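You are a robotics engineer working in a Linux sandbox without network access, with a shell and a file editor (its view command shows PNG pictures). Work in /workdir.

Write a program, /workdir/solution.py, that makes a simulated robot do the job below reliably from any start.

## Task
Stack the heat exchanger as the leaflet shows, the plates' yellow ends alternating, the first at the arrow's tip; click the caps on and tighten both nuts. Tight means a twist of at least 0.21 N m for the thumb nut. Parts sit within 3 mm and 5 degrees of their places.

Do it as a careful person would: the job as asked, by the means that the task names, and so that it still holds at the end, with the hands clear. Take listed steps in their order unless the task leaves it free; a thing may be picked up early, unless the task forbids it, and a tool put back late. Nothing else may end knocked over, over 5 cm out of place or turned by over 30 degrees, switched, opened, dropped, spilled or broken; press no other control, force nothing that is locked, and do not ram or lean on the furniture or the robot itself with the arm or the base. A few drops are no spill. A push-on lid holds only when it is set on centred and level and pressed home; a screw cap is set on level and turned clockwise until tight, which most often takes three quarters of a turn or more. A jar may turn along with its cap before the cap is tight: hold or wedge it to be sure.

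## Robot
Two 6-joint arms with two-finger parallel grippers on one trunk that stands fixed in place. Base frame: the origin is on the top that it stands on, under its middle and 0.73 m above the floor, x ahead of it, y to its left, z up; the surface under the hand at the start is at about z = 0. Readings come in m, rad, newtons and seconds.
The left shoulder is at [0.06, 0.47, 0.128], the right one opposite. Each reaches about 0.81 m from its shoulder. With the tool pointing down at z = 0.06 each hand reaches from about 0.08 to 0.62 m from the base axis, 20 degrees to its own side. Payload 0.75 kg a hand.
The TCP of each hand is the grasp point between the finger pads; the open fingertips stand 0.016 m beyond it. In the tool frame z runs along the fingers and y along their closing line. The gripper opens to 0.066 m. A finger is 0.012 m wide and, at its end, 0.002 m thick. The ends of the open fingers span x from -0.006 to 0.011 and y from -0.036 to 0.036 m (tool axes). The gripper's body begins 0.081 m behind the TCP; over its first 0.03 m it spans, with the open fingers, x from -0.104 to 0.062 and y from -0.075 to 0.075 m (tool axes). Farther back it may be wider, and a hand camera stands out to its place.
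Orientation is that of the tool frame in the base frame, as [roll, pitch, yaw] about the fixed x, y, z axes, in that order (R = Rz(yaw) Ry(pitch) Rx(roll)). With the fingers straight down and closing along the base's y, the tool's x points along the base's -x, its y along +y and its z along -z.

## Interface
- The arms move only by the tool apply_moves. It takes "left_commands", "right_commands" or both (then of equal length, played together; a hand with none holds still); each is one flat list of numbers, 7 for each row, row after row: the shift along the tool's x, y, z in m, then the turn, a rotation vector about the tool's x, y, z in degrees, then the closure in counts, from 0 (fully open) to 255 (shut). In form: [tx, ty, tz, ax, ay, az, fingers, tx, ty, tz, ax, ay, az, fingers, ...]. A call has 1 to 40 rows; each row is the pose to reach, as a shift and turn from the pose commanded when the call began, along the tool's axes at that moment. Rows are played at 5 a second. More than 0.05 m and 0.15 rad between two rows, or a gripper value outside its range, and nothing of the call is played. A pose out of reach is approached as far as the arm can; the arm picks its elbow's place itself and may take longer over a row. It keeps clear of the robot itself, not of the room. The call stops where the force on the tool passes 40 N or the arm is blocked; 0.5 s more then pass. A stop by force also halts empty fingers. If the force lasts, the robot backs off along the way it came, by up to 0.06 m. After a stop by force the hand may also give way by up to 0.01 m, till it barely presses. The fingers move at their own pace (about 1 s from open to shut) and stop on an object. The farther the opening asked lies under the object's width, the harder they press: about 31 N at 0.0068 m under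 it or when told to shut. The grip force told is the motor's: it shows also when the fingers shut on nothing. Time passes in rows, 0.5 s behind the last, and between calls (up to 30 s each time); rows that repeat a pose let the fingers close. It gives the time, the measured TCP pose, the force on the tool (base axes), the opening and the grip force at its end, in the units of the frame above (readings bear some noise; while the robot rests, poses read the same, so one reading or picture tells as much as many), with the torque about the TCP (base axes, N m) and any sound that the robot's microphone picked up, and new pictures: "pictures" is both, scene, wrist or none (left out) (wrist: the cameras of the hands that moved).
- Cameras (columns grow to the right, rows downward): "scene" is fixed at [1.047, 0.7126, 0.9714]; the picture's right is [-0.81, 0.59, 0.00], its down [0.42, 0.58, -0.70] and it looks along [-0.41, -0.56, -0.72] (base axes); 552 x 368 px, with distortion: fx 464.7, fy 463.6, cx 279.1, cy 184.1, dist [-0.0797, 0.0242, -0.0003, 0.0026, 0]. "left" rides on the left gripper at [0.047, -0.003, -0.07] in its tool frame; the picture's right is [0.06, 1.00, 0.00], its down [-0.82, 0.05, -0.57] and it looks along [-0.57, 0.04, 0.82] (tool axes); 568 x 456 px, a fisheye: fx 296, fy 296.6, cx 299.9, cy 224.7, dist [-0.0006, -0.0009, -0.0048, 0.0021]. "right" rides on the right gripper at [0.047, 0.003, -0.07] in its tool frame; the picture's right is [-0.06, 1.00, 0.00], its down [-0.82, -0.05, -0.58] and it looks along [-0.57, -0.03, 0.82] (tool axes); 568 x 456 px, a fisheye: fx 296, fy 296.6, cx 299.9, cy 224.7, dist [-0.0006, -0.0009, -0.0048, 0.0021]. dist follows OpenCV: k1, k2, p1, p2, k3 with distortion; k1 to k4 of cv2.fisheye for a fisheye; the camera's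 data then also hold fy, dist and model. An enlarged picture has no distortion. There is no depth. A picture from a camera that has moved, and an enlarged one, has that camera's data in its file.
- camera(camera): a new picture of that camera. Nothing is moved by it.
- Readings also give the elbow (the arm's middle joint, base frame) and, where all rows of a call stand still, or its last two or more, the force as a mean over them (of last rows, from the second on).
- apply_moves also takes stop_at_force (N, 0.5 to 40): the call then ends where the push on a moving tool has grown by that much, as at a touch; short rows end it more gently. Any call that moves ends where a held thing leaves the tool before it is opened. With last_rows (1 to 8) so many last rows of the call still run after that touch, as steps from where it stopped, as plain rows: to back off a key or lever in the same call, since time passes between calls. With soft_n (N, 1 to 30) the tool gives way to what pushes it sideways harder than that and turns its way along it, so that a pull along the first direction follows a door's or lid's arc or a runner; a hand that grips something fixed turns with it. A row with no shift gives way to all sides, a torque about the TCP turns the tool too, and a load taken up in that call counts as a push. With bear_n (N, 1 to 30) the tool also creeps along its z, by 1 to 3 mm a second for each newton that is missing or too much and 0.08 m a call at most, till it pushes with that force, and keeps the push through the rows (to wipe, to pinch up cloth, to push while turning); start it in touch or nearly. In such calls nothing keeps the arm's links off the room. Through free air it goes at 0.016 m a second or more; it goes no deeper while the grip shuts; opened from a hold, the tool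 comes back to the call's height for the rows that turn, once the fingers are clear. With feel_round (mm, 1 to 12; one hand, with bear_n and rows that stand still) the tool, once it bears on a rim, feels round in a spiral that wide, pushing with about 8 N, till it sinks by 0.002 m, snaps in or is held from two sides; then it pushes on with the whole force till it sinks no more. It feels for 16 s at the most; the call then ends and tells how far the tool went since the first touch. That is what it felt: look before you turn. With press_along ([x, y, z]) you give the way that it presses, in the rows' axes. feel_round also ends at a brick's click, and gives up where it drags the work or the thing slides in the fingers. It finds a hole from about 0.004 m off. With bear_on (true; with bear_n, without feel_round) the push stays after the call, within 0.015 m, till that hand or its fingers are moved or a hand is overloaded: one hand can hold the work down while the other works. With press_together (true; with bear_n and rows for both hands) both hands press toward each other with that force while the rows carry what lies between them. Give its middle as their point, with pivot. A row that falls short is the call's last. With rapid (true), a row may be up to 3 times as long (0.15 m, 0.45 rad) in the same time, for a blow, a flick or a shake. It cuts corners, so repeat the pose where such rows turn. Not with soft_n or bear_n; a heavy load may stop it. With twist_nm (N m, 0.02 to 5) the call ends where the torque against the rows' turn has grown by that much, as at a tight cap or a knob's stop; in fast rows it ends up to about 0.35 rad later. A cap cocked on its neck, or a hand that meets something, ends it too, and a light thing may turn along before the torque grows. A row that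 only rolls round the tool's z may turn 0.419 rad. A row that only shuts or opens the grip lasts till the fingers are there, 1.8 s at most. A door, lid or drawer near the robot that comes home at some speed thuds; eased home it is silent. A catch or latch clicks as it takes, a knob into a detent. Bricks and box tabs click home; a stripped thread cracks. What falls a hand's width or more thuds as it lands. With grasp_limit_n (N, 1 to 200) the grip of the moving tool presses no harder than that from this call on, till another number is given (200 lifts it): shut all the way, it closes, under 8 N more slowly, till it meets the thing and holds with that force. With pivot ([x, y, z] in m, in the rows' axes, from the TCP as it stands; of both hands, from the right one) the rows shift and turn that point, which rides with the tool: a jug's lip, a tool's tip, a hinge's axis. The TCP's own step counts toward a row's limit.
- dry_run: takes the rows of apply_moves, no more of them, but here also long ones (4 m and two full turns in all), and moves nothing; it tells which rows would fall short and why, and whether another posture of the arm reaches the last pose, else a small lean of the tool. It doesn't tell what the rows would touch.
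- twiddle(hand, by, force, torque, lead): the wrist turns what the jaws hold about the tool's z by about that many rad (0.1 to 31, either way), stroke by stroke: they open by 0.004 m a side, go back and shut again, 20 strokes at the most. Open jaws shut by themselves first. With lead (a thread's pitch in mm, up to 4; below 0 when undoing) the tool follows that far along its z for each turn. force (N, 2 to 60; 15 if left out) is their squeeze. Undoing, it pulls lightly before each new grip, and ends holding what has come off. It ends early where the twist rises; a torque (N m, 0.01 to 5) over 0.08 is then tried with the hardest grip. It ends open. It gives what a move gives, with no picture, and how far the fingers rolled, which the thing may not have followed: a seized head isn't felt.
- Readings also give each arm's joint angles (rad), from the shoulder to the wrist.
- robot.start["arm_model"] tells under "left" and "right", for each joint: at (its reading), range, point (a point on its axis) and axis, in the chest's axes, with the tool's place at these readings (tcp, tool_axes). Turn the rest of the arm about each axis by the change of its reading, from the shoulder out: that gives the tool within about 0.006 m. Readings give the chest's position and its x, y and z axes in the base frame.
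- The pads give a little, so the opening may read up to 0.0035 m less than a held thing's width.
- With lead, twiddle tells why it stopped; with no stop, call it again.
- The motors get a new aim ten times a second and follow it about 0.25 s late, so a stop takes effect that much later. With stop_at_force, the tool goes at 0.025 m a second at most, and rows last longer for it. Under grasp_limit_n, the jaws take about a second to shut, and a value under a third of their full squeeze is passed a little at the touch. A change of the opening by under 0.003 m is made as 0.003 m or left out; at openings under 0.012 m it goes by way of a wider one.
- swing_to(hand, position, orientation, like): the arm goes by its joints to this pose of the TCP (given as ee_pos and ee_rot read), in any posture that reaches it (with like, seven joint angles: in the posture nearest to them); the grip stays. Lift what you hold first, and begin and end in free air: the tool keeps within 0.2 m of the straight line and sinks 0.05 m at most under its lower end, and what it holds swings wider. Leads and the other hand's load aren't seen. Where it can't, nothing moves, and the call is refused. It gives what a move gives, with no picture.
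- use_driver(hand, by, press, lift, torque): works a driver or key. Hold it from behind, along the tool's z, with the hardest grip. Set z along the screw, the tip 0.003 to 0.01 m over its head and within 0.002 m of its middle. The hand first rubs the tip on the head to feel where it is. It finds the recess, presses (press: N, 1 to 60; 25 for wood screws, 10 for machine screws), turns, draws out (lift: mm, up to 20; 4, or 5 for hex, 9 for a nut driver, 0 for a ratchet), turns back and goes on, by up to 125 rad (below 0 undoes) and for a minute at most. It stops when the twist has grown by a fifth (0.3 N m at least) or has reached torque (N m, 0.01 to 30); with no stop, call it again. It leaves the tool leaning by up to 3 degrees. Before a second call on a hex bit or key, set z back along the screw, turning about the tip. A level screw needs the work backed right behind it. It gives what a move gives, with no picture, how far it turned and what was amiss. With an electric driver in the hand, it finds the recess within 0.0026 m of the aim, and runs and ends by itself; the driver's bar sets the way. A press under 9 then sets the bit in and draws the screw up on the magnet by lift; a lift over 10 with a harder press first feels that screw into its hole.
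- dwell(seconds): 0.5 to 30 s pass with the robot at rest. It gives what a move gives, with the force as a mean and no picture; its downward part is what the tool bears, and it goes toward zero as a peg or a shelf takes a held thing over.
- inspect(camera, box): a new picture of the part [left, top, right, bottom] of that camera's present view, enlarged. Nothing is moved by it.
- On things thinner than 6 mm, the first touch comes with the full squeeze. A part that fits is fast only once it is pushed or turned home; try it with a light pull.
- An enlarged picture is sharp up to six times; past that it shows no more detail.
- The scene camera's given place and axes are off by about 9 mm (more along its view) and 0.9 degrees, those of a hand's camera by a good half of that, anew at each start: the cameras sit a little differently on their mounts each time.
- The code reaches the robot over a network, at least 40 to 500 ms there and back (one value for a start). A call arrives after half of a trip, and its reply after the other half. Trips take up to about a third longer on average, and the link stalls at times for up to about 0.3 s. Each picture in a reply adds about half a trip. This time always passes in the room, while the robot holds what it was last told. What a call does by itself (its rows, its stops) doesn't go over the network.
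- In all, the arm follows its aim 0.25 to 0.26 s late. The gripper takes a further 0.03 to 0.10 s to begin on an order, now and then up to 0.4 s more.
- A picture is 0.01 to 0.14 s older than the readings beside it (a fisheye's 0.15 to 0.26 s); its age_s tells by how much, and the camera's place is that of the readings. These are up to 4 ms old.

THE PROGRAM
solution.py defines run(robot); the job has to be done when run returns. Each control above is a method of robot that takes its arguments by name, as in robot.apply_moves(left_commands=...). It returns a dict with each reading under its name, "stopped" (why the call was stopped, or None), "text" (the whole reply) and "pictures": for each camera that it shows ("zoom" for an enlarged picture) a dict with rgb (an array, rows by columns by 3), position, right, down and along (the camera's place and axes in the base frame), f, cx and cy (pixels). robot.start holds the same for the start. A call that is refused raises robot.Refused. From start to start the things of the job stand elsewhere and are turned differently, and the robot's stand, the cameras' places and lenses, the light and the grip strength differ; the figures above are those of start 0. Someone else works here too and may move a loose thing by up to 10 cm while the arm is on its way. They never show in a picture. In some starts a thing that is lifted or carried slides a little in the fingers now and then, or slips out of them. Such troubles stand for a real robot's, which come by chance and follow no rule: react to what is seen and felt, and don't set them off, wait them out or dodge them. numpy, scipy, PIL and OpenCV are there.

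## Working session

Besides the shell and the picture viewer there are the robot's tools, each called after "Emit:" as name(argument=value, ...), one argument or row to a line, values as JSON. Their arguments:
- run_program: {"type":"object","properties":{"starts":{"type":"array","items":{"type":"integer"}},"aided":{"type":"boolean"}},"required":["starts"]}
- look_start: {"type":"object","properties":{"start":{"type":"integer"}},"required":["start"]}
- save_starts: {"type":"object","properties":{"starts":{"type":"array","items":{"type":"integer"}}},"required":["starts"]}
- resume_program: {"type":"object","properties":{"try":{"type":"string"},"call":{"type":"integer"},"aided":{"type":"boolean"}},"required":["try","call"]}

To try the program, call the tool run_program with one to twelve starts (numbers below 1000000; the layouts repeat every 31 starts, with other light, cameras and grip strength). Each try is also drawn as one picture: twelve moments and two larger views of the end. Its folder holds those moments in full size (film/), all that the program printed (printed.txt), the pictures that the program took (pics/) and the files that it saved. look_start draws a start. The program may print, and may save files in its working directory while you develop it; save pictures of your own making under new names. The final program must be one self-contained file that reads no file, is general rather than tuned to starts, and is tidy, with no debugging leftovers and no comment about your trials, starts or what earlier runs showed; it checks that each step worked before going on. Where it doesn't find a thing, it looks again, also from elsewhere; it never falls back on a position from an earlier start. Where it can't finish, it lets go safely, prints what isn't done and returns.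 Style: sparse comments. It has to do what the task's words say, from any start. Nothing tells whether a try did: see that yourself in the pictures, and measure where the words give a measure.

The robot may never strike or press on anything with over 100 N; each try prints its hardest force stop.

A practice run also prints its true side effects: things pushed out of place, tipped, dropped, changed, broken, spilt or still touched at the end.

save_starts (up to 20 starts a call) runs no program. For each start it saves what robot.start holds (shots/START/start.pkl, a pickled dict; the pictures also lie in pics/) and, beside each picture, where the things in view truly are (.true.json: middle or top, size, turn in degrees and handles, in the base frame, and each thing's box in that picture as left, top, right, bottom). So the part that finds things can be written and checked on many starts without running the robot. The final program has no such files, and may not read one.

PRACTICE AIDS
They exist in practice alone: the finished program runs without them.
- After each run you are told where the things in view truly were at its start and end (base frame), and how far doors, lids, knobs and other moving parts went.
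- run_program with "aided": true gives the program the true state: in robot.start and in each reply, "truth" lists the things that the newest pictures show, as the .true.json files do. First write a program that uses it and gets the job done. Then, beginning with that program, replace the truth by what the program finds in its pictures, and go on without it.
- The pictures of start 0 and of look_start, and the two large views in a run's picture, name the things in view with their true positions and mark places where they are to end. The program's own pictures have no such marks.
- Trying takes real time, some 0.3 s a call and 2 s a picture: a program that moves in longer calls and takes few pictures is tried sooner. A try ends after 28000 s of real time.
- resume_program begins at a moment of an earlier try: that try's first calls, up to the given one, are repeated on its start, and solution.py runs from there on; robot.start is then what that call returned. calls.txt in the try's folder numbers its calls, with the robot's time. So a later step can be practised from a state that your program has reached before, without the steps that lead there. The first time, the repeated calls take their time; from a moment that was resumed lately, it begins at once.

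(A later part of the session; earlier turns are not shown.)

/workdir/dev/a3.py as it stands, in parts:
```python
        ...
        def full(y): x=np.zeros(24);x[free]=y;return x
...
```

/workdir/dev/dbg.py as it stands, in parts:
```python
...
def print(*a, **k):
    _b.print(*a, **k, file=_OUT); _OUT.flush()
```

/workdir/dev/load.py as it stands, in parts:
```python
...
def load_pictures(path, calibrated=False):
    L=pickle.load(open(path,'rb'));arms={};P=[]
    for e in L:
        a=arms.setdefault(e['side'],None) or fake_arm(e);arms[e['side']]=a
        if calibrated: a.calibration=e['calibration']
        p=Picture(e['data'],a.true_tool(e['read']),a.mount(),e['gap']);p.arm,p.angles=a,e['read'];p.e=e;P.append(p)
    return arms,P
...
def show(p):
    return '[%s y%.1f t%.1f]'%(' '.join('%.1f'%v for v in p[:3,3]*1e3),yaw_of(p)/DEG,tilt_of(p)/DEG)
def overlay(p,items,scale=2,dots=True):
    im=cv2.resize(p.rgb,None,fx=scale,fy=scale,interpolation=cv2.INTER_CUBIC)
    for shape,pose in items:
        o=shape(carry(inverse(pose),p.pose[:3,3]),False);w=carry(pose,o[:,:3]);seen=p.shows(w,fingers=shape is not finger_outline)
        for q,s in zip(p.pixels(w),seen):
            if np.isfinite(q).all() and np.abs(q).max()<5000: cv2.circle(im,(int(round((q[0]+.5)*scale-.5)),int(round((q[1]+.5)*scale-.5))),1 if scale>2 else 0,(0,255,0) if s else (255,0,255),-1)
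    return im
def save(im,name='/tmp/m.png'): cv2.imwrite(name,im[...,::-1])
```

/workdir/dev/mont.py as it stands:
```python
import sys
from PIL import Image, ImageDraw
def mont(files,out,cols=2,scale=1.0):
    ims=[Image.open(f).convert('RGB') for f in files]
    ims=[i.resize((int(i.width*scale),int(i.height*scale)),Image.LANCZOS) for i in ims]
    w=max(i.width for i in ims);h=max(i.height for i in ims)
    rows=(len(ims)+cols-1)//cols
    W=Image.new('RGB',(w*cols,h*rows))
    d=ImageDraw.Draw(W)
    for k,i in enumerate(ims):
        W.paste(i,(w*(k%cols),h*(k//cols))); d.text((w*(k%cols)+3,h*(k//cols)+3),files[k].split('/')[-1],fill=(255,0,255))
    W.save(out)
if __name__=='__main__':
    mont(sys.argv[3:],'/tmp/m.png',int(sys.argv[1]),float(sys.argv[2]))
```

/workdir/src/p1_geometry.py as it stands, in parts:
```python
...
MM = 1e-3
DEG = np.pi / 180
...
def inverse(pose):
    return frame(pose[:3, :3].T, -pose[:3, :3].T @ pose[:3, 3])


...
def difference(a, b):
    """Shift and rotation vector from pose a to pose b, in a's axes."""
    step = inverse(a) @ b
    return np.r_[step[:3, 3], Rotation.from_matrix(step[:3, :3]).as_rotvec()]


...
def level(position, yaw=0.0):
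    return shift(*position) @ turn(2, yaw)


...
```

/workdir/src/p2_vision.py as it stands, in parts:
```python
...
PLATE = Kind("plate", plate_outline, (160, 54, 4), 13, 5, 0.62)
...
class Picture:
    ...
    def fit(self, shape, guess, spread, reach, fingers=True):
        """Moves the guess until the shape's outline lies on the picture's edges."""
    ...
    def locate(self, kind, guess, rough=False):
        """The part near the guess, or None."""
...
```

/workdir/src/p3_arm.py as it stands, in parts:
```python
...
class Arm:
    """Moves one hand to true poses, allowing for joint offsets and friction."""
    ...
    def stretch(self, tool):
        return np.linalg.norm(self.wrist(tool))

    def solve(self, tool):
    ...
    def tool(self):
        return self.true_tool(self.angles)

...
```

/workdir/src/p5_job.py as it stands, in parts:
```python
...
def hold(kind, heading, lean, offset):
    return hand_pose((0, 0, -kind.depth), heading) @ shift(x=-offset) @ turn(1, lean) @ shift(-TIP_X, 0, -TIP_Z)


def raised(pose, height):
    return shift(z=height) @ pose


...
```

```bash
cd /workdir; grep -v "refresh\|stock" runs/012_start0/out.txt | cut -c1-170 | head -150; grep stock runs/012_start0/out.txt
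```

```text
   fingers [-3.5 -2.8  4.8 -0.9  9.6  0.8] 0.92
   fingers [ 4.9 -0.  -3.3  3.2 10.2 -0.1] 0.92
   calibration left [ 10.8   6.1 -17.3 -39.8 -33.4  34.8  -9.8  14.3  -1.2   3.9   4.   -0.4  -4.9  -4.7  -7.6  -2.1]
   calibration right [ -6.7   2.5  -5.6 -12.1 -18.7   4.7  -1.9  -8.9   0.7   1.2  -0.5   2.2   5.9   0.5   8.7   2.9]
   60 views, 11 landmarks, misfit 0.15 0.74 mat 0.0118
survey 131.534033536911
## state survey at call 48 t=110.3
layer 0: left cost 32 [426.6 436.8 25.3 y179.7 t0.0] lean 12
   before grip [427.1 437.2 25.9 y179.7 t0.4] -> [427.0 437.1 25.7 y179.7 t0.5] s0.96 v1.00
   settle 0 [[0.1, -0.1, 0.0]]
   gripped gap 53.1 force [ 1.15 -0.06  6.47]
   in hand [-0.1 -0.2  0.4 -2.3  0.5 -1. ] s0.97 v1.00 gap 53.1 force [-0.02  0.2  -3.08]
   in hand [-0.  -0.   0.   0.4  0.1 -0. ] s1.00 v1.00 gap 53.1 force [-1.21  1.48 -0.16]
   base [-0.2 -0.3  1.2  0.1  0.   1. ] s0.86 v0.25
   in hand [-0.   0.  -0.  -0.4 -0.   0. ] s1.00 v1.00 gap 53.1 force [-4.84  4.94 -1.93]
   settle 0 [[-1.0, 0.9, -1.0], [-1.1, 0.9, -0.3]]
   settle 1 [[0.3, -0.7, 0.5], [0.4, -0.7, 0.6]]
   settle 2 [[0.4, -0.5, -0.8], [0.3, -0.5, -0.7]]
   settle 3 [[-0.7, 0.9, -4.0], [-0.8, 0.9, -3.3]]
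   settle 4 [[-0.1, -0.3, -0.6], [0.1, -0.3, -0.2]]
   entered [[-0.7, -0.6, 2.0], [-0.2, -0.6, 1.3]]
   in hand [ 0.   0.  -0.   0.1  0.   0. ] s1.00 v1.00 gap 53.1 force [ 4.21 -4.99  0.28]
   lowered [[-0.4, 0.5, 0.1], [-0.5, 0.5, -0.6]]
   in hand [ 0.   0.  -0.  -0.4 -0.3  0. ] s0.99 v1.00 gap 53.1 force [ 1.25 -0.55  1.42]
   placed [-0.7 -0.5 -0.7 -0.4  1.9  0.4] 0.9931972789115646
   base [-0.6 -0.2 -0.5  1.3 -1.1  1.5] s0.85 v0.61
took 83.68546342849731
## state p0 at call 76 t=185.9
layer 1: left cost 34 [425.9 270.2 24.9 y-0.3 t0.0] lean 12
   before grip [425.8 270.1 25.2 y-0.3 t0.5] -> [426.0 270.2 25.3 y-0.2 t0.4] s1.00 v1.00
   settle 0 [[0.1, -0.3, -0.1]]
   gripped gap 53.1 force [ 0.66 -0.87  4.71]
   in hand [ 0.1  0.2  0.4 -1.3 -1.6 -1.9] s1.00 v1.00 gap 53.1 force [ 0.11 -0.18 -2.82]
   in hand [ 0.  -0.   0.   0.  -0.2 -0. ] s1.00 v1.00 gap 53.1 force [-0.32  0.59  0.16]
   base [ 0.  -0.1  2.5  0.3 -0.2  1.1] s0.86 v0.26
   in hand [ 0.  -0.  -0.   0.6 -0.  -0. ] s1.00 v1.00 gap 53.1 force [-4.76  4.92 -2.72]
   settle 0 [[-0.0, -0.7, -1.1], [0.2, -0.7, -0.9]]
   settle 1 [[-0.6, 0.3, 1.0], [-0.5, 0.3, 0.7]]
   settle 2 [[-0.2, 0.0, 1.1], [-0.0, 0.0, 1.1]]
   entered [[-0.5, -0.6, -0.5], [-1.0, -0.6, -0.5]]
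   in hand [ 0.  -0.   0.   0.2 -0.1  0.1] s1.00 v1.00 gap 53.1 force [ 0.51 -0.29  1.12]
   lowered [[-0.2, 0.7, -1.1], [-0.1, 0.7, -2.1]]
   in hand [ 0.  -0.  -0.   0.4  3.3  0.3] s1.00 v1.00 gap 53.1 force [ 0.65 -0.81  1.22]
   placed [ 0.9  0.1 -1.6 -3.5 -7.5  1.1] 0.9965986394557823
   base [-1.1 -0.1  0.2  1.3 -0.4 -0.3] s0.90 v0.62
took 59.7308030128479
## state p1 at call 101 t=227.3
layer 2: left cost 35 [426.2 353.4 25.3 y179.7 t0.0] lean 12
   before grip [426.6 353.6 25.3 y179.6 t0.3] -> [426.6 353.5 25.9 y179.7 t0.3] s0.98 v1.00
   settle 0 [[0.8, -0.2, -0.6]]
   gripped gap 53.1 force [-0.58  0.53  2.16]
   in hand [ 1.  -0.2  0.8 -5.6 -0.9 -0.1] s0.99 v1.00 gap 53.1 force [ 0.03  0.03 -3.5 ]
   in hand [-0.   0.   0.  -0.1  0.1  0.1] s1.00 v1.00 gap 53.1 force [-0.63  0.85  0.33]
   base [ 0.1 -0.1  1.9  0.7  0.2  1.6] s0.85 v0.24
   in hand [-0.   0.  -0.  -0.9 -0.   0. ] s1.00 v1.00 gap 53.1 force [-4.94  4.87 -1.92]
   settle 0 [[0.7, 0.1, 0.3], [1.2, 0.1, 0.5]]
   settle 1 [[-0.2, -0.8, 0.8], [0.1, -0.8, 0.3]]
   settle 2 [[0.5, 1.3, -4.1], [0.1, 1.3, -3.2]]
   settle 3 [[0.4, -0.5, 2.9], [0.6, -0.6, 2.5]]
   settle 4 [[-0.2, 0.2, -2.3], [-0.0, 0.2, -2.1]]
   settle 5 [[0.2, -0.4, -0.2], [0.3, -0.4, -0.6]]
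   entered [[-0.2, -0.2, -1.4], [0.2, -0.2, -1.5]]
   in hand [ 0.   0.   0.   0.3  0.3 -0.1] s1.00 v1.00 gap 53.1 force [ 0.88 -0.72  1.01]
   lowered [[0.1, 0.3, -1.4], [-0.7, 0.3, -1.1]]
   in hand [ 0.  -0.  -0.   0.4 -0.1 -0. ] s0.99 v1.00 gap 53.1 force [ 0.38 -0.96  1.3 ]
   placed [-0.5  0.4 -0.4  4.6  2.7 -0.7] 0.9931972789115646
   base [-1.1  0.1  0.9  2.1 -0.3 -0.4] s0.86 v0.60
took 60.215004682540894
## state p2 at call 129 t=272.1
layer 3: right cost 43 [421.5 -300.4 24.6 y179.5 t0.0] lean 24
   before grip [421.1 -300.3 25.0 y179.5 t0.4] -> [420.9 -300.3 24.8 y179.5 t0.4] s1.00 v1.00
   settle 0 [[-0.2, 0.1, -0.7]]
   gripped gap 53.1 force [0.4  0.28 3.73]
   in hand [-0.2  0.1  1.6  2.7  1.  -3.8] s1.00 v1.00 gap 53.1 force [-0.15  0.18 -2.67]
   in hand [-0.   0.   0.  -1.7 -0.6 -0.1] s1.00 v1.00 gap 53.1 force [-2.23 -2.73 -0.89]
   base [ 0.  -0.1  1.1 -0.1 -0.4  2.3] s0.85 v0.18
   in hand [ 0.  -0.   0.   0.5 -0.   0. ] s1.00 v1.00 gap 53.1 force [-5.32 -5.69 -2.2 ]
   settle 0 [[0.1, -0.2, -3.1], [0.1, -0.2, -2.4]]
   settle 1 [[-0.2, -0.4, -3.1], [0.3, -0.4, -2.2]]
   settle 2 [[0.2, -0.7, -4.8], [0.2, -0.7, -3.9]]
   settle 3 [[0.8, 0.4, -3.3], [0.4, 0.4, -3.4]]
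   settle 4 [[0.4, 0.2, -0.1], [0.7, 0.2, 0.2]]
   settle 5 [[0.3, 0.3, 0.1], [0.7, 0.3, 0.0]]
   settle 6 [[0.6, -0.1, -2.5], [0.6, -0.1, -2.5]]
   settle 7 [[0.6, -0.2, -2.8], [0.5, -0.2, -2.9]]
   settle 8 [[0.6, -0.2, -2.2], [0.5, -0.2, -2.2]]
   entered [[-0.5, -0.6, -2.1], [0.3, -0.6, -1.8]]
   in hand [-0.   0.  -0.   0.   0.   0.1] s1.00 v1.00 gap 53.1 force [-0.11 -0.18  0.63]
   lowered [[0.3, 0.6, 0.2], [0.6, 0.6, 0.0]]
   in hand [ 0.  -0.  -0.   1.   2.2  0.2] s1.00 v1.00 gap 53.1 force [0.83 0.88 2.22]
   placed [ 0.5 -0.3 -0.1 -3.4  2.7 -3.8] 0.9965986394557823
   base [ 0.1 -0.1  0.6 -0.2 -0.3 -2.6] s0.80 v0.53
took 82.96350169181824
## state p3 at call 161 t=324.9
layer 4: left cost 34 [425.4 186.9 24.9 y179.7 t0.0] lean 12
   before grip [425.2 186.9 25.3 y179.6 t0.4] -> [425.3 187.0 25.3 y179.7 t0.4] s0.99 v1.00
   settle 0 [[0.2, -1.7, 0.3]]
   settle 1 [[0.0, -0.6, -1.7]]
   settle 2 [[-1.6, 0.4, -2.2]]
   settle 3 [[-0.3, -0.3, -0.5]]
   gripped gap 53.1 force [ 0.51 -0.38 -0.28]
   in hand [-0.1 -0.2  0.2 -2.3 -0.8 -2.4] s0.99 v1.00 gap 53.1 force [ 0.56 -0.06 -2.64]
   in hand [-0.   0.   0.  -0.4  0.1  0.1] s1.00 v1.00 gap 53.1 force [-0.63  0.6   0.4 ]
   base [-0.1 -0.3  1.7  0.   0.1 -2.2] s0.83 v0.16
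   in hand [ 0.   0.  -0.  -0.5  0.1 -0. ] s1.00 v1.00 gap 53.1 force [-4.17  5.04 -2.08]
   settle 0 [[-0.9, 0.9, -4.8], [-1.3, 0.9, -4.2]]
   settle 1 [[-0.5, 0.6, -4.0], [-0.9, 0.6, -3.4]]
   settle 2 [[-0.7, 0.9, -2.5], [-0.6, 0.9, -1.9]]
   settle 3 [[-0.5, 0.2, 0.9], [-0.4, 0.2, 1.0]]
   entered [[-0.6, 0.2, 0.4], [-0.3, 0.2, 0.3]]
   in hand [-0.   0.   0.  -0.1  0.1  0. ] s1.00 v1.00 gap 53.1 force [ 0.72 -0.75  0.64]
   lowered [[-0.1, -0.1, 0.9], [-0.1, -0.1, 1.1]]
   in hand [-0.  -0.  -0.   0.  -2.2  0.2] s0.99 v1.00 gap 53.1 force [ 0.59 -0.78  0.84]
   placed [-0.2  0.7 -0.3 -0.5  4.2  4.6] 0.9897959183673469
   base [-0.3  0.1  1.9  2.9  0.4  0.8] s0.85 v0.54
took 71.69275426864624
## state p4 at call 191 t=376.1
layer 5: right cost 51 [423.0 -134.1 24.5 y-0.4 t0.0] lean 24
   before grip [423.4 -134.2 24.7 y-0.4 t0.4] -> [423.4 -134.4 24.7 y-0.5 t0.4] s1.00 v1.00
   settle 0 [[-0.9, 0.0, 2.1]]
   settle 1 [[0.9, -0.1, 2.1]]
   settle 2 [[-0.7, 0.4, -0.3]]
   gripped gap 53.1 force [-0.05  1.05  5.23]
   in hand [ 0.9  0.1  0.6 -4.6 -5.8 -1.4] s1.00 v0.98 gap 53.1 force [ 0.34 -0.25 -3.31]
   in hand [ 0.   0.   0.  -2.1  1.  -0.4] s1.00 v0.98 gap 53.1 force [4.47 6.19 0.09]
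   base [-0.  -0.3  1.  -0.2  0.1  2.7] s0.86 v0.15
   in hand [ 0.  -0.   0.   0.4 -0.1 -0. ] s1.00 v0.98 gap 53.1 force [-5.15 -5.46 -2.4 ]
   settle 0 [[0.8, -0.2, -2.2], [0.2, -0.2, -1.7]]
   settle 1 [[-0.5, 0.2, 0.4], [-0.1, 0.2, 0.6]]
   settle 2 [[-0.0, 0.6, 1.5], [-0.1, 0.6, 1.1]]
   settle 3 [[0.7, -0.2, 0.8], [0.6, -0.2, 1.0]]
   settle 4 [[0.8, 0.0, -3.4], [0.2, 0.0, -2.9]]
   settle 5 [[-0.9, 0.2, 1.4], [-0.5, 0.2, 1.6]]
   settle 6 [[-0.8, -0.0, -1.3], [-0.4, -0.0, -1.3]]
   settle 7 [[-0.0, 0.0, -1.7], [-0.3, 0.0, -1.5]]
   settle 8 [[0.0, 0.4, 3.8], [1.0, 0.4, 3.8]]
   entered [[-0.7, -0.4, -1.0], [-0.4, -0.4, -1.1]]
   in hand [ 0.  -0.  -0.   0.6  2.7 -0.4] s1.00 v0.98 gap 53.1 force [2.83 2.55 0.69]
   lowered [[0.5, 0.4, -1.1], [0.4, 0.4, -1.4]]
   in hand [ 0.  -0.  -0.   1.6  2.8 -0.5] s1.00 v0.98 gap 53.1 force [1.59 0.67 6.48]
   placed [ 0.7 -0.  -0.5 -5.4  3.5 -0.5] 0.9931972789115646
   base [-1.7  0.1  2.5 -0.1 -0.4 -0.4] s0.79 v0.35
took 104.5159981250763
## state p5 at call 227 t=444.4
layer 6: right cost 69 [589.0 -75.1 24.6 y-90.3 t0.0] lean 40
   before grip [588.4 -75.5 25.4 y-90.5 t0.3] -> [588.2 -75.5 25.3 y-90.5 t0.3] s0.97 v1.00
   settle 0 [[-0.3, -0.6, -0.3]]
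   gripped gap 53.1 force [-1.71 -1.54  3.34]
   in hand [-0.6  0.   0.8  0.3  1.2 -4.2] s0.95 v1.00 gap 53.1 force [-0.38  0.07 -2.84]
   in hand [-0.  -0.  -0.  -0.   0.2 -0. ] s1.00 v1.00 gap 53.1 force [ 3.33  3.42 -0.38]
   stock plate [426.2 353.4 25.3 y179.7 t0.0] x6
   stock plate [426.6 436.8 25.3 y179.7 t0.0] x3
   stock plate [425.9 270.2 24.9 y-0.3 t0.0] x9
   stock plate [425.4 186.9 24.9 y179.7 t0.0] x6
   stock plate [589.0 -75.1 24.6 y-90.3 t0.0] x4
   stock plate [423.0 -134.1 24.5 y-0.4 t0.0] x6
   stock plate [420.8 -383.4 25.2 y-0.5 t0.0] x6
   stock plate [421.5 -300.4 24.6 y179.5 t0.0] x8
   stock plate [422.2 -217.0 24.9 y-0.5 t0.0] x6
   stock cover [591.0 125.6 29.9 y89.5 t0.0] x3
   stock cap [562.0 321.7 29.4 y-0.0 t0.0] x9
   stock cap [623.0 376.9 29.4 y-0.0 t0.0] x6
   stock cap [622.4 321.6 29.4 y-0.0 t0.0] x7
   stock cap [561.8 266.5 29.3 y0.0 t0.0] x8
   stock sleeve [562.4 -270.5 37.5 y0.0 t0.0] x7
   stock sleeve [562.9 -215.4 37.5 y-0.0 t0.0] x4
   stock nut [624.5 -331.3 25.7 y0.0 t0.0] x5
   stock nut [561.9 -330.6 25.6 y0.0 t0.0] x4
```

```bash
cd /workdir; tail -42 runs/012_start0/out.txt | grep -v settle | cut -c1-170; grep "new " runs/012_start0/out.txt; ls runs/012_start0/pics | tail -4
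```

```text
   entered [[-0.7, -0.4, -1.0], [-0.4, -0.4, -1.1]]
   in hand [ 0.  -0.  -0.   0.6  2.7 -0.4] s1.00 v0.98 gap 53.1 force [2.83 2.55 0.69]
   lowered [[0.5, 0.4, -1.1], [0.4, 0.4, -1.4]]
   in hand [ 0.  -0.  -0.   1.6  2.8 -0.5] s1.00 v0.98 gap 53.1 force [1.59 0.67 6.48]
   placed [ 0.7 -0.  -0.5 -5.4  3.5 -0.5] 0.9931972789115646
   base [-1.7  0.1  2.5 -0.1 -0.4 -0.4] s0.79 v0.35
took 104.5159981250763
## state p5 at call 227 t=444.4
layer 6: right cost 69 [589.0 -75.1 24.6 y-90.3 t0.0] lean 40
   refresh plate [589.0 -75.1 24.6 y-90.3 t0.0] -> [588.4 -75.5 25.4 y-90.5 t0.3] s0.99 v1.00
   before grip [588.4 -75.5 25.4 y-90.5 t0.3] -> [588.2 -75.5 25.3 y-90.5 t0.3] s0.97 v1.00
   gripped gap 53.1 force [-1.71 -1.54  3.34]
   in hand [-0.6  0.   0.8  0.3  1.2 -4.2] s0.95 v1.00 gap 53.1 force [-0.38  0.07 -2.84]
   in hand [-0.  -0.  -0.  -0.   0.2 -0. ] s1.00 v1.00 gap 53.1 force [ 3.33  3.42 -0.38]
   base [-0.5 -0.1  1.1 -0.2 -0.1  2.5] s0.90 v0.16
   in hand [-0.   0.   0.   0.  -0.1  0. ] s1.00 v1.00 gap 53.1 force [-4.53 -3.83 -1.19]
   entered [[0.7, -0.3, 0.2], [0.8, -0.3, 0.1]]
   in hand [-0.   0.  -0.  -0.3 -1.2 -0.2] s1.00 v1.00 gap 53.1 force [-0.18 -0.42  0.49]
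   lowered [[0.4, -0.1, 0.6], [0.2, -0.1, 0.6]]
   in hand [-0.   0.  -0.1 -0.6 -6.3 -0.4] s1.00 v1.00 gap 53.1 force [ 0.29 -0.41  1.2 ]
   placed [-0.3  0.3  0.1 -0.2 -4.8  4.3] 0.9931972789115646
   base [-0.1 -0.1  1.3  0.1 -0.2 -0.1] s0.68 v0.28
took 63.922861099243164
## state p6 at call 253 t=481.2
layer 7: right cost 51 [422.2 -217.0 24.9 y-0.5 t0.0] lean 24
Traceback (most recent call last):
  File "solution.py", line 1105, in run
    t=_time.time();job.stack_plate(k);print('took',_time.time()-t);save_state(job,f'p{k}')
                   ~~~~~~~~~~~~~~~^^^
  File "solution.py", line 1053, in stack_plate
    self.thread_on(grip, self.pick(grip), self.plate_seat(layer))
                         ~~~~~~~~~^^^^^^
  File "solution.py", line 983, in pick
    raise Trouble(f"the {kind.name} is no longer where it was")
<run_path>.Trouble: the plate is no longer where it was

287_right.json
287_right.png
291_right.json
291_right.png
```

```bash
cd /workdir; python3 dev/mont.py 3 0.8 $(ls runs/012_start0/pics/*.png | tail -9 | sed -n '1p;4p;5p;7p;8p;9p')
```

```text
(no output)
```

View /tmp/m.png

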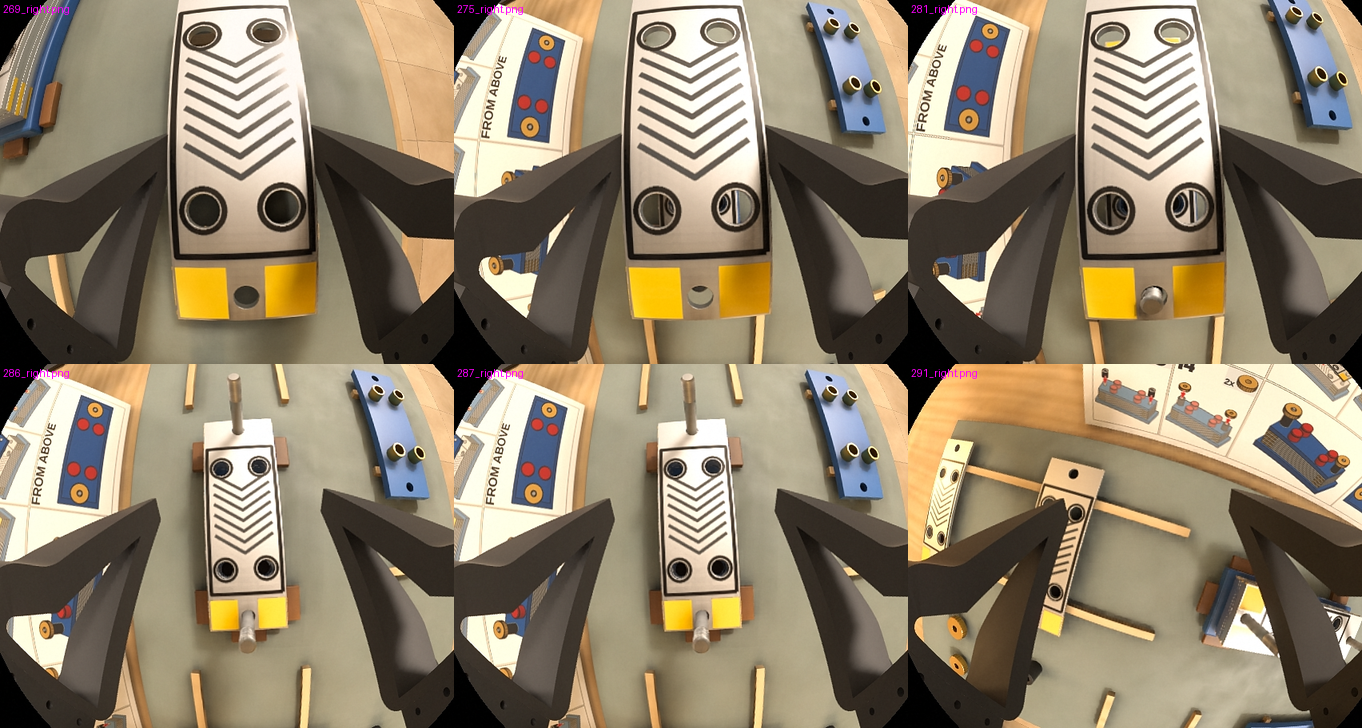

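```bash
cd /workdir; tail -12 runs/012_start0/calls.txt | cut -c1-260; head -5 runs/012_start0/calls.txt | cut -c1-200; cat > dev/t4.py <<'E'
exec(open('/workdir/dev/load.py').read())
L=pickle.load(open('/workdir/runs/012_start0/log.pkl','rb'))
d=pickle.load(open('/workdir/runs/012_start0/state_p6.pkl','rb'))
a=Arm.__new__(Arm);a.__dict__.update(d['arms'][1])
print(L[-1]['tool'],L[-1]['read'],L[-2]['read'])
g=raised(level((.4222,-.217,.0249),0)@hold(PLATE,np.pi,24*DEG,0),.045);print(a.solve(g),a.stretch(g))
g=raised(level((.4222,-.217,.0249),0)@hold(PLATE,0,24*DEG,0),.045);print(a.solve(g),a.stretch(g))
E
python3 dev/t4.py
```

```text
246 473.8 s apply_moves
247 474.0 s camera
248 477.1 s apply_moves
249 477.2 s camera
250 478.9 s apply_moves
251 481.2 s apply_moves
252 481.4 s camera
253 481.7 s camera
254 483.5 s apply_moves
255 489.1 s apply_moves
256 490.0 s apply_moves
257 490.2 s camera
1 0.8 s swing_to
2 1.8 s swing_to
3 7.5 s apply_moves
4 13.6 s apply_moves
5 13.7 s camera
[[-0.79 -0.35 -0.5   0.38]
 [-0.3   0.94 -0.18 -0.14]
 [ 0.53  0.01 -0.85  0.14]
 [ 0.    0.    0.    1.  ]] [0.73 0.83 0.66 0.25 2.19 0.44] [0.77 0.55 1.23 0.63 0.96 2.07]
[ 0.75  0.18  1.93 -0.41  0.77 -2.13] 0.3933844736814763
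[0.51 0.64 1.17 0.2  1.7  0.5 ] 0.5358326924688288
```

```bash
cd /workdir; cat > dev/t5.py <<'E'
exec(open('/workdir/dev/load.py').read())
arms,P=load_pictures('/workdir/runs/012_start0/log.pkl',True)
d=pickle.load(open('/workdir/runs/012_start0/state_p6.pkl','rb'));base=d['base'][1];print(show(base))
ims=[]
n=22
for layer in (0,3,4,6):
    p=P[n+layer*10+4]
    s=p.locate(PLATE,p.tool@inverse(hold(PLATE,0,{0:12,3:24,4:12,6:40}[layer]*DEG,0 if layer<6 else .01)))
    p.screens=[(PLATE.solid,t[1]) for t in d['fitted'][:layer]]+([(PLATE.solid,s.pose)] if s else [])
    g=p.fit(base_outline,base,np.r_[np.full(3,4*MM),0.15*DEG,0.15*DEG,0.5*DEG],2.5*MM);print(difference(base,g.pose)*1e3,g.score)
    ims.append(overlay(p,[(base_outline,g.pose)],2)[:760,200:940])
save(np.vstack([np.hstack(ims[:2]),np.hstack(ims[2:])]))
E
python3 dev/t5.py
```

```text
[424.3 26.2 24.9 y-90.4 t0.0]
[-0.22 -0.31  1.17  0.11  0.03  0.97] 0.8586956521739131
[ 0.03 -0.15  1.07 -0.12 -0.36  2.33] 0.8507462686567164
[-0.1  -0.35  1.65  0.01  0.09 -2.23] 0.8333333333333334
[-0.5  -0.08  1.09 -0.23 -0.13  2.51] 0.8983050847457628
```

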